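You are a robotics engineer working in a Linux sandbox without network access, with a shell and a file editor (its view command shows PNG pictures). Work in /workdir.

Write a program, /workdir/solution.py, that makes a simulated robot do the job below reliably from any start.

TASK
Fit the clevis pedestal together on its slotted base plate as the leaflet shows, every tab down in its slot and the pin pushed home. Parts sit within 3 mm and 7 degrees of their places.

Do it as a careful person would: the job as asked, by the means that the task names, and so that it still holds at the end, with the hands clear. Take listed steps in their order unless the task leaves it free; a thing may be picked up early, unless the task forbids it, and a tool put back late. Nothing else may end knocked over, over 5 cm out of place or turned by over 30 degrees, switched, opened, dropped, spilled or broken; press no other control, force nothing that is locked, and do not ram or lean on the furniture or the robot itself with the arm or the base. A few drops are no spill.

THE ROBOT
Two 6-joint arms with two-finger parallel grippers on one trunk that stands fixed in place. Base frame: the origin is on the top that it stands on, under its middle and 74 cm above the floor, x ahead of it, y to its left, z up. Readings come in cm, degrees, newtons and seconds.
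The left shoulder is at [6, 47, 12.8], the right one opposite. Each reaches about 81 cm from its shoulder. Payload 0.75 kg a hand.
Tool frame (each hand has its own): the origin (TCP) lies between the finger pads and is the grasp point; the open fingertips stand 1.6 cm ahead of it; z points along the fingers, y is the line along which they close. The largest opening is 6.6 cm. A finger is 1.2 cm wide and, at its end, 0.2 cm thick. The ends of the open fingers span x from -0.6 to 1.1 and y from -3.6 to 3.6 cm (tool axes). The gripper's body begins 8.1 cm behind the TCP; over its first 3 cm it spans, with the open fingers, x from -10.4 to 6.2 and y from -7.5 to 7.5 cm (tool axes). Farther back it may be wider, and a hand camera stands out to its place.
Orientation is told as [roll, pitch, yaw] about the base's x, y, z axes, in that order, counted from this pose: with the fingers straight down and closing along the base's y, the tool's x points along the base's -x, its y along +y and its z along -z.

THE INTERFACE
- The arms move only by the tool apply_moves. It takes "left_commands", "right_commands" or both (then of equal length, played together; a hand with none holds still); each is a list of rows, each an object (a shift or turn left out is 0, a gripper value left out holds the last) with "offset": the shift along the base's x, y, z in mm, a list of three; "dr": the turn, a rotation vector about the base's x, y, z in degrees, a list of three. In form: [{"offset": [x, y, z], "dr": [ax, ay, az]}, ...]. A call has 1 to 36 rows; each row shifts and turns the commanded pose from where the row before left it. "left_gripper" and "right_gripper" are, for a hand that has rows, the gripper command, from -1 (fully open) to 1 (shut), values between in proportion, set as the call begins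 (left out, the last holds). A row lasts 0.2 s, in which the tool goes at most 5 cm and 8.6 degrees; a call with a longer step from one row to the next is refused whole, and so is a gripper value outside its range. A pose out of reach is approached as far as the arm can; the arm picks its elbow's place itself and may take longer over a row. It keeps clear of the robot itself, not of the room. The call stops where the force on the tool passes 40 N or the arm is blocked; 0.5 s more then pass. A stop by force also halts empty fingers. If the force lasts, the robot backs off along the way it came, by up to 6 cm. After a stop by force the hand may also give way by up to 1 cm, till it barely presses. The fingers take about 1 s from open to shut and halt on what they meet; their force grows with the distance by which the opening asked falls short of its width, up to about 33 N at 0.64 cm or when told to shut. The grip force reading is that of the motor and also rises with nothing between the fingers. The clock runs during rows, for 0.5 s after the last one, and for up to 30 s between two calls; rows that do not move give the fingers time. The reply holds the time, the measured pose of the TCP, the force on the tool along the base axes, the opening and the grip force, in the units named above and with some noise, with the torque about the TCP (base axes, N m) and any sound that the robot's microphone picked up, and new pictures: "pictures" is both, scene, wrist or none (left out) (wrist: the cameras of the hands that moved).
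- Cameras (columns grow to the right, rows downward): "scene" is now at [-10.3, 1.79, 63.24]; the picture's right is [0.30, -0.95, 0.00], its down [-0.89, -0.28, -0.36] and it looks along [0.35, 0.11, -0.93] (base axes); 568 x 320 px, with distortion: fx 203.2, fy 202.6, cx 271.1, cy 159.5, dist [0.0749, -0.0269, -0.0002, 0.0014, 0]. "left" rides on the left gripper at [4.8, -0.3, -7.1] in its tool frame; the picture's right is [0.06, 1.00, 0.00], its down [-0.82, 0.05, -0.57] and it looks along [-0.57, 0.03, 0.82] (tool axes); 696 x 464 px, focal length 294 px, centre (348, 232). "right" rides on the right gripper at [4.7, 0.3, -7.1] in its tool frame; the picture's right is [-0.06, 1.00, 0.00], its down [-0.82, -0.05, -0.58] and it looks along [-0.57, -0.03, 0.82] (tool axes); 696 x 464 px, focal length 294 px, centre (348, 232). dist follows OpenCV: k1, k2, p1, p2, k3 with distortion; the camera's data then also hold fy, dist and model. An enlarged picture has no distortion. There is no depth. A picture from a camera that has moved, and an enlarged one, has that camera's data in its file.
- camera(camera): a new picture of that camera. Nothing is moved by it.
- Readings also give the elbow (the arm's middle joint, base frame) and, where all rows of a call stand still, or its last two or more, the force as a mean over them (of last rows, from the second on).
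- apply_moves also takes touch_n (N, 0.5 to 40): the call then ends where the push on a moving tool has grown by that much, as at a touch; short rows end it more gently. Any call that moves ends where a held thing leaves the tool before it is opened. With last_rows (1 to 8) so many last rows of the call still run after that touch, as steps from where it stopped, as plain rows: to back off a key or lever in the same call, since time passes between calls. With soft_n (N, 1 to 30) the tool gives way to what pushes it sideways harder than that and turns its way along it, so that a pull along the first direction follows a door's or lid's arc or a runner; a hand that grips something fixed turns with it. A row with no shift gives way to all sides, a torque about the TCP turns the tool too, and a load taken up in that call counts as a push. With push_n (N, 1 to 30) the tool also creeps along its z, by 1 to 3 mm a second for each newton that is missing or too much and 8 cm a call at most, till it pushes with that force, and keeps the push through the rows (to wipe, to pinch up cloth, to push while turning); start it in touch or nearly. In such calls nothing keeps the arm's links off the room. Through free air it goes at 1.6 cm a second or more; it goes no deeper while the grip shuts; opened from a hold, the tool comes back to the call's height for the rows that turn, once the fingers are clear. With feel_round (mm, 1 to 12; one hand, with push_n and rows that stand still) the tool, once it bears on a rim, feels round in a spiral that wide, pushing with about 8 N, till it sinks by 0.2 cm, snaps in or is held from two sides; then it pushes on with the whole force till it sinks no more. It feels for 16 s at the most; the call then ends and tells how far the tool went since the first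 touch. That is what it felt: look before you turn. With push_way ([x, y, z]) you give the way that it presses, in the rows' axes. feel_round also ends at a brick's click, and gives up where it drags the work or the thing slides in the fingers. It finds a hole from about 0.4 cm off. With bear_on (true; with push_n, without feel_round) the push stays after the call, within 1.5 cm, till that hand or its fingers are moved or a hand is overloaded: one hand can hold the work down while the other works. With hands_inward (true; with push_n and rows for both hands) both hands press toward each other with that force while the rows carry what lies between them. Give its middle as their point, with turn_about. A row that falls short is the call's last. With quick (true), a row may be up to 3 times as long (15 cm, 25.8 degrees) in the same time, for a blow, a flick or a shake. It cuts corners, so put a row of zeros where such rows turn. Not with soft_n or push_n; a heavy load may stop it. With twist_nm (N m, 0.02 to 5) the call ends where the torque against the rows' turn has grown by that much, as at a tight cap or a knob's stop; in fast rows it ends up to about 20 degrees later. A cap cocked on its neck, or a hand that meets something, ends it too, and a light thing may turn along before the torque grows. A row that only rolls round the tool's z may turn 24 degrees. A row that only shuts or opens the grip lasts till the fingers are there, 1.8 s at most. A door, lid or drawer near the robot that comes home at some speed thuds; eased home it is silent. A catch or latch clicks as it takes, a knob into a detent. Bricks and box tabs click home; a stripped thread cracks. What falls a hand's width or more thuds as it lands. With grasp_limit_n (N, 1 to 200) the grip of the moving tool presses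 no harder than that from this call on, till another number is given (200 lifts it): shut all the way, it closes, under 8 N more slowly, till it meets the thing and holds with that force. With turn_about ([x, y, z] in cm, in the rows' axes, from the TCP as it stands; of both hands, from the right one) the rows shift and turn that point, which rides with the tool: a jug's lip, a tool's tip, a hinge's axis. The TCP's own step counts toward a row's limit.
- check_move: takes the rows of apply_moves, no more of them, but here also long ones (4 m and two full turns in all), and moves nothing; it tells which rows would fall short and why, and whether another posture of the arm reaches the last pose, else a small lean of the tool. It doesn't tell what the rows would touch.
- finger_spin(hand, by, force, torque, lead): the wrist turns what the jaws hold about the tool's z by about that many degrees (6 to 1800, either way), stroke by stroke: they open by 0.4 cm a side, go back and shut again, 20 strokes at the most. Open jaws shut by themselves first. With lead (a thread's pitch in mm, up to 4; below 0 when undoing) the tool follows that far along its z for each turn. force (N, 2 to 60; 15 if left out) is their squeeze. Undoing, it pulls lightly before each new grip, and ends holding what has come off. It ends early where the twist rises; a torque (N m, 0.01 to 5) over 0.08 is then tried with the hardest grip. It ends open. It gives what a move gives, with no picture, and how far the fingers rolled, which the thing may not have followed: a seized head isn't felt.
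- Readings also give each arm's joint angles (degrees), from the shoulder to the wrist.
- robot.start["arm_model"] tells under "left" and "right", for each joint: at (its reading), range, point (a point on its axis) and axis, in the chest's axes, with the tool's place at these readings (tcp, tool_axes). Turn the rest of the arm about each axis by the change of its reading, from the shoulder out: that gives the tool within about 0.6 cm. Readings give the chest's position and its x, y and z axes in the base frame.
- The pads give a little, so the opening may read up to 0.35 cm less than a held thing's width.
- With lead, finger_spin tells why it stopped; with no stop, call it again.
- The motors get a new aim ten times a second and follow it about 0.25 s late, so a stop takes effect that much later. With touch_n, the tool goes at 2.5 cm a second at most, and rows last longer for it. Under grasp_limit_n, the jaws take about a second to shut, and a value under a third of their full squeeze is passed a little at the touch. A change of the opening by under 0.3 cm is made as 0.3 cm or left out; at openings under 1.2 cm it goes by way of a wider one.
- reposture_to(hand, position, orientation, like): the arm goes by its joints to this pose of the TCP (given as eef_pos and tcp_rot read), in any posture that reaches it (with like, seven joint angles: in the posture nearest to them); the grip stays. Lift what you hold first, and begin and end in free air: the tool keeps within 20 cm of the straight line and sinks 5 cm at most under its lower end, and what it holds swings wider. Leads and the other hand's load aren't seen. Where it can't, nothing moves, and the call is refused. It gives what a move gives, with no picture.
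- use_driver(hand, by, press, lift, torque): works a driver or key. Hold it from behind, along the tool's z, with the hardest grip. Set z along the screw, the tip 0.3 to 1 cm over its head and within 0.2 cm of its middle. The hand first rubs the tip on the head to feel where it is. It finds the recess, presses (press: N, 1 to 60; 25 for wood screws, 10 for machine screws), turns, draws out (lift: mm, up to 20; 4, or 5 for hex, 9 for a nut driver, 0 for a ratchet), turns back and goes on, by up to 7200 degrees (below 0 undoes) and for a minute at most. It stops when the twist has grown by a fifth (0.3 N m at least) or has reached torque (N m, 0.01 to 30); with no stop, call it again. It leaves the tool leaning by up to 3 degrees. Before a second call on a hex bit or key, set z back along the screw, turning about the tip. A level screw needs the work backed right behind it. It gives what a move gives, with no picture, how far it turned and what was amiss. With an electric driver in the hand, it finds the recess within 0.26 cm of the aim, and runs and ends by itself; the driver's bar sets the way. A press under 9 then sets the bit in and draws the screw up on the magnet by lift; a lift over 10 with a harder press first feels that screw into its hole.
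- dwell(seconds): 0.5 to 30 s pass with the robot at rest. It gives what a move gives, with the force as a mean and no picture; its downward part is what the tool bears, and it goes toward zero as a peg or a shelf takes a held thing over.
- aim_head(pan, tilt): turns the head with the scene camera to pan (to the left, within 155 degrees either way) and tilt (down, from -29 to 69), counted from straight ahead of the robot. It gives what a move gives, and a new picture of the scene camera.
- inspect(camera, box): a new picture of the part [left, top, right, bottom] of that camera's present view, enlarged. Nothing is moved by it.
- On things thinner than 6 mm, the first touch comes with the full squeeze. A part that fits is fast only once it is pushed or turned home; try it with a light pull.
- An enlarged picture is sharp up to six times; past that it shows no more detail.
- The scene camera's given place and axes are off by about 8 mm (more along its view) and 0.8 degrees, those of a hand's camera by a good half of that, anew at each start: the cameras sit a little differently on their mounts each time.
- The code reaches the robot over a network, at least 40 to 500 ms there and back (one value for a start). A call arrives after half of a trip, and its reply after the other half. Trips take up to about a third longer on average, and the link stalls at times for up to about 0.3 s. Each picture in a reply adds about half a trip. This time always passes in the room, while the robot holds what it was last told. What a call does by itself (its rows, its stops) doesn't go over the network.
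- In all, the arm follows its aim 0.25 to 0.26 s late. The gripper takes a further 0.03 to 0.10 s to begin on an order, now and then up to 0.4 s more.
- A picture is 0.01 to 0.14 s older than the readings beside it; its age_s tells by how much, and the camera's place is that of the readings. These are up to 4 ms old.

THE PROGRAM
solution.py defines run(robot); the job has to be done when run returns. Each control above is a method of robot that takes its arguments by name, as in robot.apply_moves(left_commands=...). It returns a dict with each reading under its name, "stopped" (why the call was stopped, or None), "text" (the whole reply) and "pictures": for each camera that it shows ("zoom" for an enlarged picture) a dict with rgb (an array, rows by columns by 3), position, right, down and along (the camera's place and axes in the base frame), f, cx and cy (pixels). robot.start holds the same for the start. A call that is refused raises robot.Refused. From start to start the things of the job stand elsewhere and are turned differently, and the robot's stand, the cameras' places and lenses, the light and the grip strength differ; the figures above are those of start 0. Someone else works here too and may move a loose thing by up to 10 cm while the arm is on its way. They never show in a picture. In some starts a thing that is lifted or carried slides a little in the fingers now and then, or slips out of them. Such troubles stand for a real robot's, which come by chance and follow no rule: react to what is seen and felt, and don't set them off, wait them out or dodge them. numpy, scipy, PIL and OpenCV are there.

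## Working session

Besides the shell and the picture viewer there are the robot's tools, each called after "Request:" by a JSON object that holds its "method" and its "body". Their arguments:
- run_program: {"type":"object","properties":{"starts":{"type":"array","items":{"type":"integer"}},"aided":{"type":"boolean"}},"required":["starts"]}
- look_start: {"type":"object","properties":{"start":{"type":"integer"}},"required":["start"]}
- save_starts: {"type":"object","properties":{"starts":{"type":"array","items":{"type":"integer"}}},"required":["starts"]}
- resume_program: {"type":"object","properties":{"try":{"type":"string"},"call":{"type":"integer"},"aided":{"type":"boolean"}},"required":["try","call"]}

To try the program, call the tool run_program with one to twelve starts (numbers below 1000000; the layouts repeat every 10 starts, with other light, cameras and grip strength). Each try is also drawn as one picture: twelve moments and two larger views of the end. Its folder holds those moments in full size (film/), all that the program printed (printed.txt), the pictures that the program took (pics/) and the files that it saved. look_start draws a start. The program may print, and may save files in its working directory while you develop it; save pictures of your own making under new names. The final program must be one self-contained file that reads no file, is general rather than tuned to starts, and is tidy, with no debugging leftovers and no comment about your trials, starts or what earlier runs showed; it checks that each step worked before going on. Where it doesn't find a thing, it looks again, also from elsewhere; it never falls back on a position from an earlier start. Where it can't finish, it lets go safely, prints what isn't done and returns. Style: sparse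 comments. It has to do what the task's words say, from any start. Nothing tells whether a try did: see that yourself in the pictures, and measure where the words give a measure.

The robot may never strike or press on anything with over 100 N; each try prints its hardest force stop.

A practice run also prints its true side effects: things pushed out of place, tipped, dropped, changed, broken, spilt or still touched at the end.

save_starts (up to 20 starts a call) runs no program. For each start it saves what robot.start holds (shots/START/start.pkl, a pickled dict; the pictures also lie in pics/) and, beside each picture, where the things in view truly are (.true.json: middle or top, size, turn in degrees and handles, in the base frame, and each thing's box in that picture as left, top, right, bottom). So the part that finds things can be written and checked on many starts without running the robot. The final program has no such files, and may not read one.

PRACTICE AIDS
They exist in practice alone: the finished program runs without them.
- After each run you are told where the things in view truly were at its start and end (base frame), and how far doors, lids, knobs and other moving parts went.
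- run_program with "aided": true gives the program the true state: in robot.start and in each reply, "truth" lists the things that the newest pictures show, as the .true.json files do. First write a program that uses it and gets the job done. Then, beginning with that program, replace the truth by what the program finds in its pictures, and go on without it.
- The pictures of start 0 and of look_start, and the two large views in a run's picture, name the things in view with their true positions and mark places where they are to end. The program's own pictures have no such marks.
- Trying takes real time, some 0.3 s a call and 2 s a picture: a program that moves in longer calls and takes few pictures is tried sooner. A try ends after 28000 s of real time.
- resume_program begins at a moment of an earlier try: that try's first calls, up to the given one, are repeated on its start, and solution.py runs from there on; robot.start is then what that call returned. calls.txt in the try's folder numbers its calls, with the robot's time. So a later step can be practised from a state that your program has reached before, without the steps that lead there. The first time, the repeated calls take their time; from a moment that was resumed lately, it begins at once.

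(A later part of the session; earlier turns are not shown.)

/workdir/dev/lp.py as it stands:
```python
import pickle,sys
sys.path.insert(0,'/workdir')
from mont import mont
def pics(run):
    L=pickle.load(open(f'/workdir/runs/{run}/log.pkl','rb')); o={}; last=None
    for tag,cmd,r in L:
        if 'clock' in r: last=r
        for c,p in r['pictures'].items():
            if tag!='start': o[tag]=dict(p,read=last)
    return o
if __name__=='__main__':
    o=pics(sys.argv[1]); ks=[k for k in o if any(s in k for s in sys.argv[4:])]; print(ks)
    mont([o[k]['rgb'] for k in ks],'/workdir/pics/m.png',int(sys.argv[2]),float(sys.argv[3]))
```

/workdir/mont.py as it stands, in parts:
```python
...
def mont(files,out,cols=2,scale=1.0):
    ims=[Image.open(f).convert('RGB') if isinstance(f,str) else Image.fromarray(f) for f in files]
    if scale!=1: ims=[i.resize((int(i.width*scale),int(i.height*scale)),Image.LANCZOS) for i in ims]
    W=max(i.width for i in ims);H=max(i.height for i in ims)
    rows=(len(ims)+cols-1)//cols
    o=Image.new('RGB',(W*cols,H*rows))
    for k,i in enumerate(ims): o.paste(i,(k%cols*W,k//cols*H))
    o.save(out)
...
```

```bash
cd /workdir && cat dev/geo1.py dev/geo2.py dev/geo3.py dev/geo4.py dev/fing2.py dev/cal1.py dev/cal2.py; cat mont.py; cat solution.py | tail -80
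```

```text
from lib import *
from lp import pics
def geofit(make,par,views,Ts,others=None,fixed=(),it=6,rotw=100):
    names=[k for k in par if k not in fixed]; par=dict(par)
    for n in range(it):
        sh=make(par); D=[]
        for k in names:
            for e in (0.002,-0.002):
                s2=make({**par,k:par[k]+e})
                if s2.rows.shape==sh.rows.shape and abs(s2.rows[:,:3]-sh.rows[:,:3]).max()<0.05: break
            else: print('bad',k)
            D.append((s2.rows[:,:3]-sh.rows[:,:3])/e)
        D=np.array(D); A=[];b=[];W=[]
        from scipy.spatial import cKDTree
        tree=cKDTree(sh.rows[:,:3]); wd=max(0.6,2.0*0.7**n)
        for i,v in enumerate(views):
            B=Body(sh,Ts[i]); t=Trace(v,[B],others[i] if others else [],limit=9000)
            idx=tree.query(carry(inv(B.T),t.points))[1]
            px,nn,w,r=t.place(np.eye(4),B.at); off,st=v.crossings(px,nn,4)
            near=st*np.exp(-.5*(off/wd)**2); bel=near/(near.sum(1,keepdims=True)+.2)*w[:,None]
            Jp=np.einsum('ni,nij->nj',nn,r); Jg=np.einsum('nj,knj->nk',Jp[:,:3],D[:,idx]@B.T[:3,:3].T)
            row=np.zeros((len(px),len(names)+6*len(views))); row[:,:len(names)]=Jg; row[:,len(names)+6*i:][:,:6]=Jp
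            A.append(row);W.append(bel.sum(1));b.append((bel*off).sum(1)/(bel.sum(1)+1e-9))
        A=np.vstack(A);W=np.concatenate(W);b=np.concatenate(b)
        H=A.T@(A*W[:,None])+np.diag(np.r_[np.ones(len(names))*.5,np.tile([.05]*3+[rotw]*3,len(views))]); x=np.linalg.solve(H,A.T@(W*b))
        for k,d in zip(names,x): par[k]+=d
        for i in range(len(views)): Ts[i]=motion(x[len(names)+6*i:][:6],Ts[i][:3,3])@Ts[i]
    sd=np.sqrt(np.diag(np.linalg.inv(H)))*0.4
    print('rms',np.sqrt((W*b*b).sum()/W.sum()).round(2),' '.join(f'{k}={par[k]:.2f}({s:.2f})' for k,s in zip(names,sd)))
    return par,make(par)
def pnp(v,obj,img):
    K=np.array([[v.f,0,v.centre[0]],[0,v.f,v.centre[1]],[0,0,1]])
    ok,r,t=cv2.solvePnP(np.float64(obj),np.float64(img),K,None,flags=cv2.SOLVEPNP_SQPNP)
    return v.T@pose(t.ravel(),rot(r.ravel()))
def mkbase(p):
    L=[rounded(p['L'],p['W'],p['r'])]
    L+=[box(i*p['lx'],j*p['ly'],p['ll'],p['lw']) for i in(-1,1) for j in(-1,1)]
    L+=[box(i*p['cx'],j*p['cy'],p['cw'],p['cl']) for i in(-1,0,1) for j in(-1,1)]
    L+=[box(i*p['gx'],0,p['gl'],p['gw']) for i in(-1,1)]
    L+=[circle(i*p['hx'],j*p['hy'],p['hr']) for i in(-1,1) for j in(-1,1)]
    return Shape(Prism(L,-p['t'],0))
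if __name__=='__main__':
    par=dict(L=190,W=130.1,r=4.1,lx=22,ly=18,ll=22.6,lw=5.6,cx=45,cy=40,cw=5.6,cl=16.6,gx=66,gl=24.6,gw=5.6,hx=78,hy=48,hr=7.3,t=6.1)
    L=pickle.load(open('../runs/005_start8/log.pkl','rb'))
    vs=[View(L[-2][2]['pictures']['right']),View(L[-1][2]['pictures']['zoom'])]
    o=pics('006_start8'); vs+=[View(o['fing_right_-1']),View(o['fing_left_-1'])]
    sh=mkbase(par);Ts=[]
    for v in vs:
        B=Body(sh,level(173,-23,6,90*DEG)); t0=time.time()
        f=fit([v],[B],[],spread(5,3),pivot=carry(v.T,[0,0,85]),crowd=3000,rounds=7); Ts.append(f.move@B.T); print(time.time()-t0,f.share,f.z)
    par,sh=geofit(mkbase,par,vs,Ts,fixed=('L',))
    mont([draw(v,[Body(sh,T)],s=1.4) for v,T in zip(vs,Ts)],'../pics/m.png',2)
from geo1 import *
o=pics('006_start8')
def mklong(p):
    H=p['H']
    bot=[(-60,0)]+tab(-p['tx'],p['tw'],0,-p['td'],p['ch'])+tab(p['tx'],p['tw'],0,-p['td'],p['ch'])+[(60,0)]
    n=lambda x:notch(x,p['nw'],H,p['nz'],p['lead'])
    top=[(-60,H)]+n(-p['nx'])+tab(-p['ux'],p['uw'],H,p['ud'],p['uc'])+n(0)+tab(p['ux'],p['uw'],H,p['ud'],p['uc'])+n(p['nx'])+[(60,H)]
    return Shape(Prism([bot+top[::-1]],-p['t']/2,p['t']/2,UPRIGHT,1.0))
def mkcross(p):
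    n=lambda x:notch(x,p['nw'],0,p['nz'],p['lead']); t=lambda x:tab(x,p['tw'],0,-p['td'],p['ch'])
    return Shape(Prism([[(-55,0)]+t(-p['tx'])+n(-p['nx'])+n(p['nx'])+t(p['tx'])+[(55,0),(55,p['toe']),(p['top'],p['H']),(-p['top'],p['H']),(-55,p['toe'])]],-p['t']/2,p['t']/2,UPRIGHT,1.0))
def mkgus(p):
    return Shape(Prism([[(-20,0)]+tab(p['tx'],p['tw'],0,-p['td'],p['ch'])+[(20,0),(20,p['toe']),(p['top'],p['H']),(-20,p['H'])]],-p['t']/2,p['t']/2,UPRIGHT,1.0))
def mklug(p):
    return Shape(Prism([[(-22,0)]+tab(0,p['tw'],0,-p['td'],p['ch'])+[(22,0)]+arc(0,p['az'],p['ax'],p['ar'],0,180,17),circle(0,p['hz'],p['hr'])],-p['t']/2,p['t']/2,UPRIGHT,1.0))
def mktop(p):
    L=[rounded(120,p['W'],p['r'])]+[box(i*p['lx'],j*p['ly'],p['ll'],p['lw']) for i in(-1,1) for j in(-1,1)]+[box(i*p['cx'],0,p['cw'],p['cl']) for i in(-1,1)]
    return Shape(Prism(L,-p['t'],0,step=1.0))
ims=[]
def job(make,par,items,fixed=()):
    vs=[];Ts=[];oth=[]
    for name,init in items:
        v=View(o[name]); T=init(v); B=Body(make(par),T)
        f=fit([v],[B],[],spread(2,2),crowd=3000,rounds=7,tries=8); print(name,round(f.share,2),end='; '); vs.append(v);Ts.append(f.move@T)
    par,sh=geofit(make,par,vs,Ts,fixed=fixed,it=9)
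    for v,T in zip(vs,Ts):
        im=draw(v,[Body(sh,T)],s=3,crop=15); k=min(1,480/im.shape[1],360/im.shape[0]); ims.append(draw(v,[Body(sh,T)],s=3*k,crop=15))
    return vs,Ts
from exp_base import pose_of
def other(name0,name1,h,init):
    def f(v):
        return pose_of(o[name1]['read'],h)@inv(pose_of(o[name0]['read'],h))@init(View(o[name0]))
    return f
if __name__=='__main__':
    i0=lambda v:pnp(v,[(-60,2.5,0),(60,2.5,0),(60,2.5,50),(-60,2.5,50)],[(156,156),(504,183),(506,337),(130,308)])
    job(mklong,dict(H=50.1,tx=23,tw=22.1,td=5.4,ch=1.2,nw=5.6,nz=25,lead=2,nx=45,ux=23,uw=22.1,ud=5.4,uc=1.2,t=5.05),[('long_side0',i0),('long_side35',other('long_side0','long_side35','right',i0)),
      ('cross_side0',lambda v:pnp(v,[(-60,2.5,0),(60,2.5,0),(60,2.5,50),(-60,2.5,50)],[(301,56),(531,75),(533,168),(291,149)]))])
    i0=lambda v:pnp(v,[(-55,2.5,0),(55,2.5,0),(28,2.5,50),(-28,2.5,50),(15.2,2.5,25),(-15.2,2.5,25)],[(168,158),(485,183),(401,330),(228,316),(366,249),(276,242)])
    job(mkcross,dict(H=50.1,tx=40,tw=16.1,td=5.4,ch=1.2,nw=5.6,nz=25,lead=2,nx=18,toe=8.2,top=28.1,t=5.05),[('cross_side0',i0),('cross_side35',other('cross_side0','cross_side35','right',i0))])
    i0=lambda v:pnp(v,[(-20,2.5,0),(20,2.5,0),(20,2.5,8),(-12.8,2.5,-5.5),(8.8,2.5,-5.5),(-20,2.5,20)],[(362,171.5),(478,169.5),(479,195),(382,155.5),(444,154.5),(362.5,231)])
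    job(mkgus,dict(H=44.1,tx=-2,tw=24.1,td=5.4,ch=1.2,toe=8.2,top=-12.1,t=5.05),[('gusset_side0',i0),('gusset_side35',other('gusset_side0','gusset_side35','left',i0))],fixed=('H',))
    i0=lambda v:pnp(v,[(-22,3,0),(22,3,0),(-8.8,3,-5.5),(8.8,3,-5.5),(-8.5,3,26),(8.5,3,26)],[(336,145),(460,145.5),(373,130),(423,130),(373,219),(422,219)])
    job(mklug,dict(tw=20.1,td=5.4,ch=1.2,az=26,ax=20.8,ar=20.8,hz=26,hr=8.5,t=6.05),[('lug_side0',i0),('lug_side35',other('lug_side0','lug_side35','left',i0))])
    k=1878/1540/0.9
    f=lambda P,c:[((x-c*513.3)*k,(y-2052)*k) for x,y in P]
    job(mktop,dict(W=56,r=3,lx=23,ly=18,ll=22.6,lw=5.6,cx=13,cw=6.6,cl=20.6,t=6.1),[('top_side-55',lambda v:pnp(v,[(-60,28,0),(60,28,0),(60,-28,0),(-60,-28,0)],f([(1118,2092),(1318,2136),(1320,2225),(1103,2200)],2))),('top_side-90',lambda v:pnp(v,[(-60,28,0),(60,28,0),(60,-28,0),(-60,-28,0)],f([(184,2055),(294,2138),(301,2226),(167,2180)],0)))])
    mont(ims,'../pics/m.png',4)
from geo2 import *
from kin import Kin,J6
from scipy.optimize import least_squares
out=pickle.load(open('cal.pkl','rb')); O={}
for (run,h),D in out.items():
    K=Kin(D[0][6],h); sig=np.r_[[2*DEG]*6,[5]*3,[.4*DEG]*3,.5,.5,.01,1e-5,1e-5,.3*DEG]
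    q_=lambda told,rd:K.ik(told@inv(D[0][2]),np.radians(np.array(rd[h+'_joint angles'])[J6])); qs=[q_(d[1],d[3]) for d in D]
    def cam(z,q,w=1): p=z*sig; return motion(p[12:18]*w,np.array([170,0,0.]))@K.fk(q+p[:6])[0]@motion(p[6:12],D[0][2][:3,3])@D[0][2]
    z=least_squares(lambda z:np.r_[np.ravel([gap(d[0],cam(z,q))/np.r_[[.3]*3,[.06*DEG]*3] for d,q in zip(D,qs)]),z],np.zeros(18)).x
    for k,p in pics(run).items():
        if (h=='right')==(k.startswith(('rackR','boss_1','hand','cal_right'))) and not k.startswith('s_'):
            v=View(p); v.T=cam(z,q_(v.told,p['read']),0); O[run[-1],k]=(p,v.T)
pickle.dump(O,open('calviews.pkl','wb'))
def V(k,r='4'): v=View(O[r,k][0]); v.T=O[r,k][1]; return v
v=V('rackR_0'); print(v.on_plane(np.array([(189,452-417),(503,433-417),(240,616-417),(319,470-417),(343,470-417),(321,603-417),(383,467-417),(450,463-417)])/.9,np.array([6,6,6,20,20,20,20,20])[:,None]))
v=V('rackL_1'); print(v.on_plane((np.array([(866,877),(899,1098),(902,901),(935,901),(905,994),(1073,903),(986,903)])-[626,834])/.9,np.array([6,6,20,20,20,20,20])[:,None]))
v=V('rackL_0'); print(v.on_plane((np.array([(480,836),(380,1048)])-[0,834])/.9,6))
from geo2 import *
O=pickle.load(open('calviews.pkl','rb'))
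def V(k,r='4'): v=View(O[r,k][0]); v.T=O[r,k][1]; return v
ims=[]
def job(make,par,items,fixed=(),S=spread(1.5,.3)):
    vs=[];Ts=[]
    for v,T in items:
        f=fit([v],[Body(make(par),T)],[],S); print(round(f.share,2),(S@f.z)[:3],end='; '); vs.append(v);Ts.append(f.move@T)
    par,sh=geofit(make,par,vs,Ts,fixed=fixed,it=9,rotw=1e7)
    for v,T in list(zip(vs,Ts))[:4]:
        im=draw(v,[Body(sh,T)],s=3,crop=15); k=min(1,400/im.shape[1],330/im.shape[0]); ims.append(draw(v,[Body(sh,T)],s=3*k,crop=15))
def mkboss(p): return Shape(Lathe([(p['ri'],-p['d']),(p['rs']-p['cs'],-p['d']),(p['rs'],-p['d']+p['cs']),(p['rs'],0),(11,0),(11,p['H']-p['c']),(11-p['c'],p['H']),(p['ri']+p['ci'],p['H']),(p['ri'],p['H']-p['ci'])]))
job(mkboss,dict(ri=4.8,d=5.5,rs=7,cs=1.2,H=14,c=.9,ci=.9),[(V('boss_0'),level(297,121,5.5)),(V('boss_1'),level(297,121,5.5)),(V('boss_0','6'),level(290,123,5.5)),(V('boss_1','6'),level(290,123,5.5))])
def mkpin(p): return Shape(Lathe([(0,-p['h']),(12-p['c'],-p['h']),(12,-p['h']+p['c']),(12,0),(p['r'],0),(p['r'],p['l']-p['tl']),(p['r']-p['tr'],p['l']),(0,p['l'])],LENGTHWISE))
job(mkpin,dict(h=14,c=1.5,r=8,l=56,tl=3,tr=2.2),[(V(k,r),level(x,319,22,90*DEG)) for r,x in(('4',150),('6',200)) for k in('pin_2','pin_3','pin_5')])
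def mklug(p):
    half=[(22,0),(p['x1'],p['z1']),(p['x2'],p['z2']),(p['x3'],p['z3']),(p['x4'],p['z4'])]
    return Shape(Prism([tab(0,20,0,-5.5)+half+[(0,p['H'])]+[(-x,z) for x,z in half[::-1]],circle(0,p['hz'],p['hr'])],-3,3,UPRIGHT,1.0))
o6=pics('006_start8'); v=View(o6['lug_side0'])
T=pnp(v,[(-22,3,0),(22,3,0),(-8.8,3,-5.5),(8.8,3,-5.5),(-8.5,3,26),(8.5,3,26)],[(336,145),(460,145.5),(373,130),(423,130),(373,219),(422,219)])
par=dict(H=46.3,hz=26,hr=8.6)
for i,a in enumerate((0,22.5,45,67.5)): par[f'x{i+1}']=20.3*np.cos(a*DEG);par[f'z{i+1}']=26+20.3*np.sin(a*DEG)
job(mklug,par,[(v,T)]+[(V(k,r),level(x,268,11.5)) for r,x in(('4',60),('6',110)) for k in('lugs_6','rackL_1','rackL_3')])
job(mkgus,dict(H=44.1,tx=-2,tw=24,td=5.5,ch=1.2,toe=8,top=-8.1,t=5.05),[(V(k,r),level(x,222,11.5,np.pi)) for r,x in(('4',60),('6',110)) for k in('lugs_6','rackL_1','rackL_3','rackL_2')],fixed=('tx','tw','td','ch','toe'))
mont(ims,'../pics/m.png',4)
from geo1 import *
from exp_base import pose_of
ST=[pickle.load(open(f'../shots/{s}/start.pkl','rb')) for s in range(20)]
def mk(p,w=66):
    W=[]
    for s in(-1,1):
        y=lambda d:s*(w/2+d)
        W+=[Wire([(p['gx'],y(p['gy']),-22),(2.7+p['a'],y(p['t']),16),],1.5),Wire([(2.7+p['a'],y(0),16),(2.7-p['a'],y(0),16),(p['cx'],y(p['cy']),-40)],1.5),Wire([(p['dx'],y(p['dy']),-25),(p['fx'],y(p['fy']),-41)],1.5)]
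    return Shape(*W)
par=dict(a=4.85,t=2.0,gx=15.3,gy=18.6,cx=-22,cy=5.4,dx=6.0,dy=4.1,fx=9,fy=5.8)
vs=[];Ts=[]
for st in ST:
    for h in('left','right'):
        v=View(st['pictures'][h]); v.T=inv(pose_of(st,h))@v.told; B=Body(mk(par),np.eye(4))
        f=fit([v],[B],[],spread((2.5,2.5,6),0,v.T)); vs.append(v);Ts.append(f.move)
for n in range(3):
    par,sh=geofit(mk,par,vs,Ts,fixed=(),rotw=1e9,it=4)
    fs=[fit([v],[Body(sh,np.eye(4))],[],spread((2.5,2.5,6),0,v.T)) for v in vs]; Ts=[f.move for f in fs]
fs=[fit([v],[Body(sh,np.eye(4))],[],spread((2.5,2.5,6),.35,v.T),pivot=v.eye) for v in vs]
E=np.array([gap(inv(f.move)@v.T,v.T) for f,v in zip(fs,vs)]); E[:,3:]/=DEG
print('share',np.array([f.share for f in fs])); print(E.mean(0),E.std(0),abs(E).max(0)); print('4L',E[8],'4R',E[9],'\n6L',E[12],'6R',E[13]); print(np.sqrt(np.diag(fs[0].cov))/np.r_[1,1,1,DEG,DEG,DEG])
mont([draw(v,[Body(sh,f.move)],s=1.3)[150:] for v,f in list(zip(vs,fs))[8:12]],'../pics/m.png',2)
print(np.array([e[:3]@v.T[:3,:3] for e,v in zip(E,vs)]).std(0))
from geo1 import *
from exp_base import pose_of
from kin import Kin,J6
par=dict(L=190,W=130,r=3.5,lx=23,ly=18,ll=22.5,lw=5.5,cx=45,cy=40,cw=5.5,cl=16.5,gx=66,gl=24.5,gw=5.5,hx=78,hy=48,hr=7.2,t=6)
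sh=mkbase(par); out={}
for run,B0 in (('007_start4',level(181,-6,6,84*DEG)),('007_start6',level(162,-20,6,96*DEG))):
    o=pics(run); st=pickle.load(open(f'../runs/{run}/log.pkl','rb'))[0][2]
    for k,p in o.items():
        if not k.startswith('cal'): continue
        h=k.split('_')[1]; v=View(p); M=inv(pose_of(st,h))@View(st['pictures'][h]).told; tool=v.told@inv(M)
        B=Body(sh,B0); f=fit([v],[B],[],spread(6,2.5),pivot=tool[:3,3],crowd=3000,rounds=7)
        v.T=inv(f.move)@v.T; f=fit([v],[B],[],spread(6,2.5),pivot=tool[:3,3],tries=0); v.T=inv(f.move)@v.T
        g=gap(v.T@inv(M),tool); out.setdefault((run,h),[]).append((v.T,v.told,M,p['read'],f.share,f.cov,st))
        print(run[-1],k[4:],tool[:3,3].round(),p['read'][h+'_tcp_rot'][2],'|',g[:3].round(1),(g[3:]/DEG).round(2),round(f.share,2))
pickle.dump(out,open('cal.pkl','wb'))
from lib import *
from exp_base import pose_of
from kin import Kin,J6
from scipy.optimize import least_squares
out=pickle.load(open('cal.pkl','rb')); mounts={}
for (run,h),D in out.items():
  K=Kin(D[0][6],h)
  qs=[K.ik(d[1]@inv(d[2]),np.radians(np.array(d[3][h+'_joint angles'])[J6])) for d in D]
  for name,sig in (('off',np.r_[[2*DEG]*6,[3]*3,[.4*DEG]*3,.5,.5,.01,1e-5,1e-5,.3*DEG,[1e-7]*6]),('grav',np.r_[[2*DEG]*6,[3]*3,[.4*DEG]*3,.5,.5,.01,1e-5,1e-5,.3*DEG,[1*DEG/300]*6])):
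    def res(z,show=False):
        p=z*sig; r=[]
        for d,q in zip(D,qs):
            J=K.fk(q)[1]
            tool=motion(p[12:18],np.array([170,0,0.]))@K.fk(q+p[:6]-p[18:]*J[2])[0]
            M=motion(p[6:12],d[2][:3,3])@d[2]
            g=gap(d[0]@inv(M),tool); r.append(np.r_[g[:3]/.3,g[3:]/DEG/.06])
        if show: print(run,h,name,'rms',np.std(r,0)*[.3,.3,.3,.06,.06,.06],'\n   off',p[:6]/DEG,'mount',p[6:9],p[9:12]/DEG,'grav',p[18:]/DEG*300); mounts[run,h]=M
        return np.r_[np.ravel(r),z]
    res(least_squares(res,np.zeros(24)).x,True)
pickle.dump(mounts,open('mounts.pkl','wb'))
from g import grid,pics
o=pics('006_start8')
f=lambda im:np.clip(im.astype(float)*1.8,0,255).astype(np.uint8)
mont([grid(f(o['fing_right_-1']['rgb']),(0,140,696,464),2.6),grid(f(o['fing_right_0']['rgb']),(0,140,696,464),2.6)],'../pics/m.png',1)
print([o[k]['read']['right_width'] for k in('fing_right_-1','fing_right_0','fing_right_0.8')],o['long_own']['read']['right_width'],o['long_own']['read']['right_grasp_force'],o['boss_own']['read']['left_width'],o['lug_own']['read']['left_width'])
import sys
from PIL import Image
def mont(files,out,cols=2,scale=1.0):
    ims=[Image.open(f).convert('RGB') if isinstance(f,str) else Image.fromarray(f) for f in files]
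    if scale!=1: ims=[i.resize((int(i.width*scale),int(i.height*scale)),Image.LANCZOS) for i in ims]
    W=max(i.width for i in ims);H=max(i.height for i in ims)
    rows=(len(ims)+cols-1)//cols
    o=Image.new('RGB',(W*cols,H*rows))
    for k,i in enumerate(ims): o.paste(i,(k%cols*W,k//cols*H))
    o.save(out)
if __name__=='__main__':
    mont(sys.argv[4:],sys.argv[1],int(sys.argv[2]),float(sys.argv[3]))
        rows=[{'offset':list(d/n),'dr':list(w/n)}]*n+[{'offset':[0,0,0]}]*hold
        if grip is not None: kw[h+'_gripper']=grip
        for i in range(0,len(rows),36):
            s.r=s.robot.apply_moves(**{h+'_commands':rows[i:i+36]},**kw)
        s.cmd[h]=T.copy(); s.show(h,tag)
    def show(s,h,tag):
        T=s.cmd[h];M=pose_of(s.r,h); s.log.append((tag,dict(s.cmd),s.r))
        print(tag,h,s.r['clock'],'cmd',T[:3,3].round(1),'meas',M[:3,3].round(1),'err',(M[:3,3]-T[:3,3]).round(1),Rot.from_matrix(M[:3,:3]@T[:3,:3].T).as_rotvec(degrees=True).round(1),'F',s.r[h+'_wrist_force'],s.r[h+'_width'],s.r['stopped'])
    def by(s,h,d,**kw):
        T=s.cmd[h].copy(); T[:3,3]+=d; s.go(h,T,**kw)
    def pic(s,cam,tag,box=None):
        r=s.robot.inspect(camera=cam,box=box) if box else s.robot.camera(camera=cam)
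        s.log.append((tag,dict(s.cmd),r)); return r
    def save(s): pickle.dump(s.log,open('log.pkl','wb'))
import numpy as np
from scipy.spatial.transform import Rotation as Rot
J6=[0,1,3,4,5,6]
def rodr(w):
    a=np.linalg.norm(w)
    if a<1e-12: return np.eye(3)
    k=w/a;K=np.array([[0,-k[2],k[1]],[k[2],0,-k[0]],[-k[1],k[0],0]]);return np.eye(3)+np.sin(a)*K+(1-np.cos(a))*K@K
class Kin:
    def __init__(s,start,h):
        m=start['arm_model'][h]; c=np.array([0,0,128.])
        s.at=np.radians(np.array(m['at'])[J6]); s.ax=np.array(m['axis'])[J6]; s.ax/=np.linalg.norm(s.ax,axis=1)[:,None]
        s.pt=np.array(m['point'])[J6]*10+c
        s.T0=np.eye(4); s.T0[:3,:3]=Rot.from_matrix(np.array(m['tool_axes']).T).as_matrix(); s.T0[:3,3]=np.array(m['tcp'])*10+c
    def fk(s,q):
        T=np.eye(4);A=[];P=[]
        for a,p,d in zip(s.ax,s.pt,q-s.at):
            A.append(T[:3,:3]@a);P.append(T[:3,:3]@p+T[:3,3])
            E=np.eye(4);E[:3,:3]=rodr(a*d);E[:3,3]=p-E[:3,:3]@p;T=T@E
        T=T@s.T0;A=np.array(A);P=np.array(P)
        return T,np.vstack([np.cross(A,T[:3,3]-P).T,A.T])
    def ik(s,T,q):
        q=q.copy()
        for i in range(30):
            F,J=s.fk(q); e=np.r_[T[:3,3]-F[:3,3],Rot.from_matrix(T[:3,:3]@F[:3,:3].T).as_rotvec()]
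            d=np.linalg.solve(J,e); q+=d*min(1,0.3/abs(d).max()) if abs(d).max()>0 else 0
            if abs(d).max()<1e-7: break
        return q
def run(robot):
    np.set_printoptions(suppress=True)
    x=X(robot); L,R='left','right'
    tr=robot.start['truth']; print(tr if not isinstance(tr,list) else tr[0])
    th=tr['things'] if isinstance(tr,dict) and 'things' in tr else tr
    if isinstance(th,dict): th=th['scene']
    if isinstance(th,dict): th=th['things']
    get=lambda n:[np.array(t['centre'])*10 for t in th if t['name']==n]
    b=get('slotted base plate')[0]; rx=get('long web')[0][0]
    def zoom(cam,tag,p,size):
        pic=robot.start['pictures'][cam] if cam!='scene' else sc
        A=np.array([pic['right'],pic['down'],pic['along']]).T; C=np.eye(4);C[:3,:3]=A;C[:3,3]=np.array(pic['position'])*10
        if cam!='scene': C=pose_of(x.r,cam)@np.linalg.inv(pose_of(robot.start,cam))@C
        q=C[:3,:3].T@(np.array(p)-C[:3,3]); u=q[0]/q[2]*pic['f']+pic['cx'];v=q[1]/q[2]*pic['f']+pic['cy']
        H,W=pic['rgb'].shape[:2]; w=min(size/q[2]*pic['f']/2,W/2); h=w*H/W; u=np.clip(u,w,W-w);v=np.clip(v,h,H-h)
        x.pic(cam,tag,[int(u-w),int(v-h),int(u+w),int(v+h)])
    x.go(R,mk([330,-400,200],[0,0,0]),'away',step=40)
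    x.r=robot.aim_head(pan=0,tilt=69); sc=x.r['pictures']['scene']
    zoom('scene','s_all',[180,0,0],1000); zoom('scene','s_base',b,320); zoom('scene','s_r',[rx,-270,20],320); zoom('scene','s_l',[rx-30,250,10],320)
    for h,s in ((R,-1),(L,1)):
        P=[([b[0],b[1]+s*60,150],-s*90),([b[0],b[1]+s*40,100],-s*90),([b[0],b[1]+s*40,60],-s*90),([b[0]+10,b[1]+s*40,60],-s*90),([b[0],b[1]+s*40,60],-s*90),([b[0],b[1]+s*40,75],-s*90),([b[0],b[1]-s*30,90],-s*90),([b[0],b[1]+s*40,90],-s*125),([b[0],b[1]+s*20,90],-s*45),([b[0]-10,b[1],90],0),([b[0]-10,b[1],90],s*30),([b[0]+80,b[1]+s*120,110],-s*110),([rx,s*190,120],-s*90),([rx,s*300,140],-s*90)]
        for k,(p,yw) in enumerate(P):
            x.go(h,mk(p,[0,0,yw]),'cal',step=40,astep=8); x.pic(h,f'cal_{h}_{k:02d}')
        if h==R:
            for k,(p,yw) in enumerate([([rx-30,-270,140],0),([rx,-180,100],0),([rx,-360,100],0),([rx-20,-270,110],45)]):
                x.go(h,mk(p,[0,0,yw]),'rack',step=40,astep=8); x.pic(h,f'rackR_{k}')
            x.go(R,mk([300,-250,150],[0,0,0]),'away',step=40)
        else:
            for k,(p,yw) in enumerate([([rx-60,250,140],0),([rx-80,177,90],0),([rx-80,313,90],0),([rx-30,230,90],45),([rx+10,230,70],-90),([rx+10,320,70],-90),([rx+20,330,80],-135)]):
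                x.go(h,mk(p,[0,0,yw]),'rack',step=40,astep=8); x.pic(h,f'rackL_{k}')
                if k in(2,3,5): zoom(h,f'pin_{k}',[rx+10,340,22],130)
                if k in(4,5,6): zoom(h,f'lugs_{k}',[rx-80,240 if k>4 else 200,30],130)
    bs=min(get('threaded boss'),key=lambda p:p[1])
    x.go(L,mk([bs[0],bs[1]+20,90],[0,0,-90]),'boss',step=40); zoom(L,'boss_0',bs,70)
    x.go(R,mk([bs[0],bs[1]-70,50],[35,0,0])@np.linalg.inv(mk([0,0,0],[0,0,0]))@mk([0,0,0],[0,0,90]),'boss',step=40); zoom(R,'boss_1',bs,60)
    x.go(R,mk([250,-60,150],[35,0,0])@np.linalg.inv(mk([0,0,0],[0,0,0]))@mk([0,0,0],[0,0,90]),'obs')
    for yw in (-90,-45,0,45):
        x.go(L,mk([250,100,90],[0,0,yw]),'f',step=40,astep=8); zoom(R,f'hand_{yw}',[250,100,150],300)
    x.save()
```

View /workdir/start0/pics/000_scene.png

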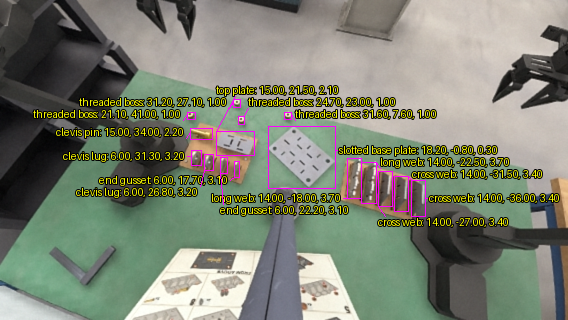

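View /workdir/pics/leaf2.png

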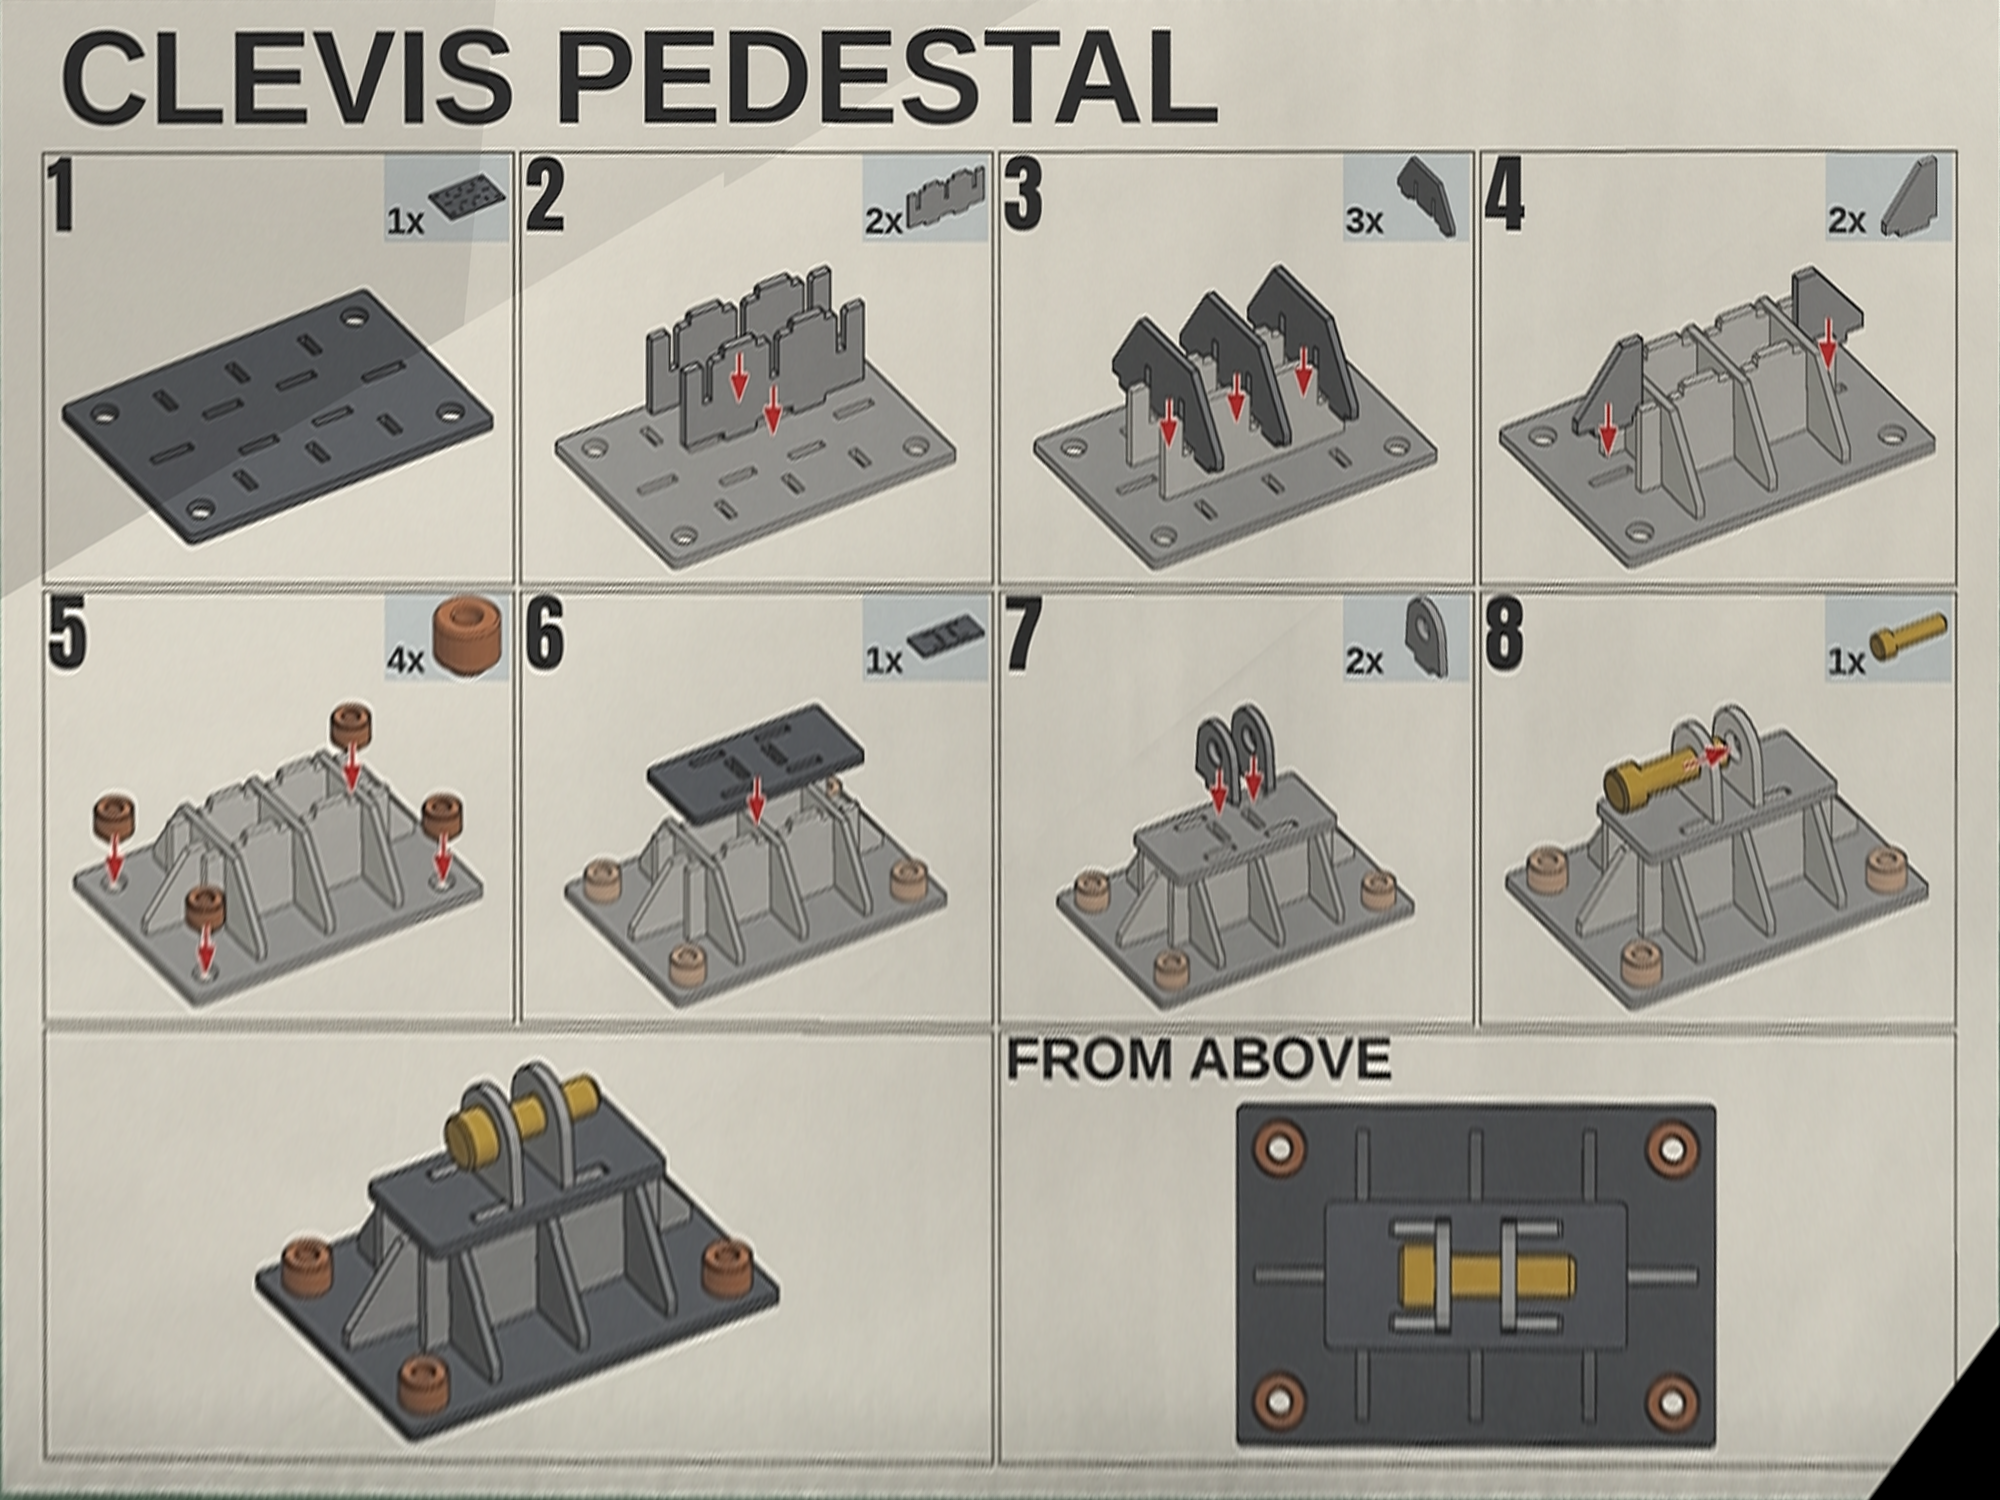

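```bash
cd /workdir/dev && python -c "
from lp import *
a=pics('007_start4');b=pics('007_start6')
ks=['s_all','s_base','s_r','s_l']
print([(a[k]['rgb'].shape,a[k]['f'],a[k]['position'],a[k]['along']) for k in ks])
mont([a[k]['rgb'] for k in ks]+[b[k]['rgb'] for k in ks],'/workdir/pics/m.png',2,1.3)"; cat ../runs/007_start4/calls.txt | head -20
```

```text
[((319, 568, 3), 395.0, array([-1.003e+01, -1.000e-02,  6.324e+01]), array([ 3.624e-01, -4.000e-04, -9.320e-01])), ((319, 568, 3), 1224.9, array([-1.003e+01, -1.000e-02,  6.324e+01]), array([ 3.624e-01, -4.000e-04, -9.320e-01])), ((319, 568, 3), 1159.6, array([-1.003e+01, -1.000e-02,  6.324e+01]), array([ 3.624e-01, -4.000e-04, -9.320e-01])), ((319, 568, 3), 1158.3, array([-1.003e+01, -1.000e-02,  6.324e+01]), array([ 3.624e-01, -4.000e-04, -9.320e-01]))]
1 1.2 s apply_moves
2 2.4 s aim_head
3 2.5 s inspect
4 2.5 s inspect
5 2.7 s inspect
6 2.8 s inspect
7 5.8 s apply_moves
8 5.8 s camera
9 6.9 s apply_moves
10 6.9 s camera
11 7.8 s apply_moves
12 7.8 s camera
13 8.6 s apply_moves
14 8.7 s camera
15 9.5 s apply_moves
16 9.6 s camera
17 10.4 s apply_moves
18 10.5 s camera
19 11.5 s apply_moves
20 11.5 s camera
```

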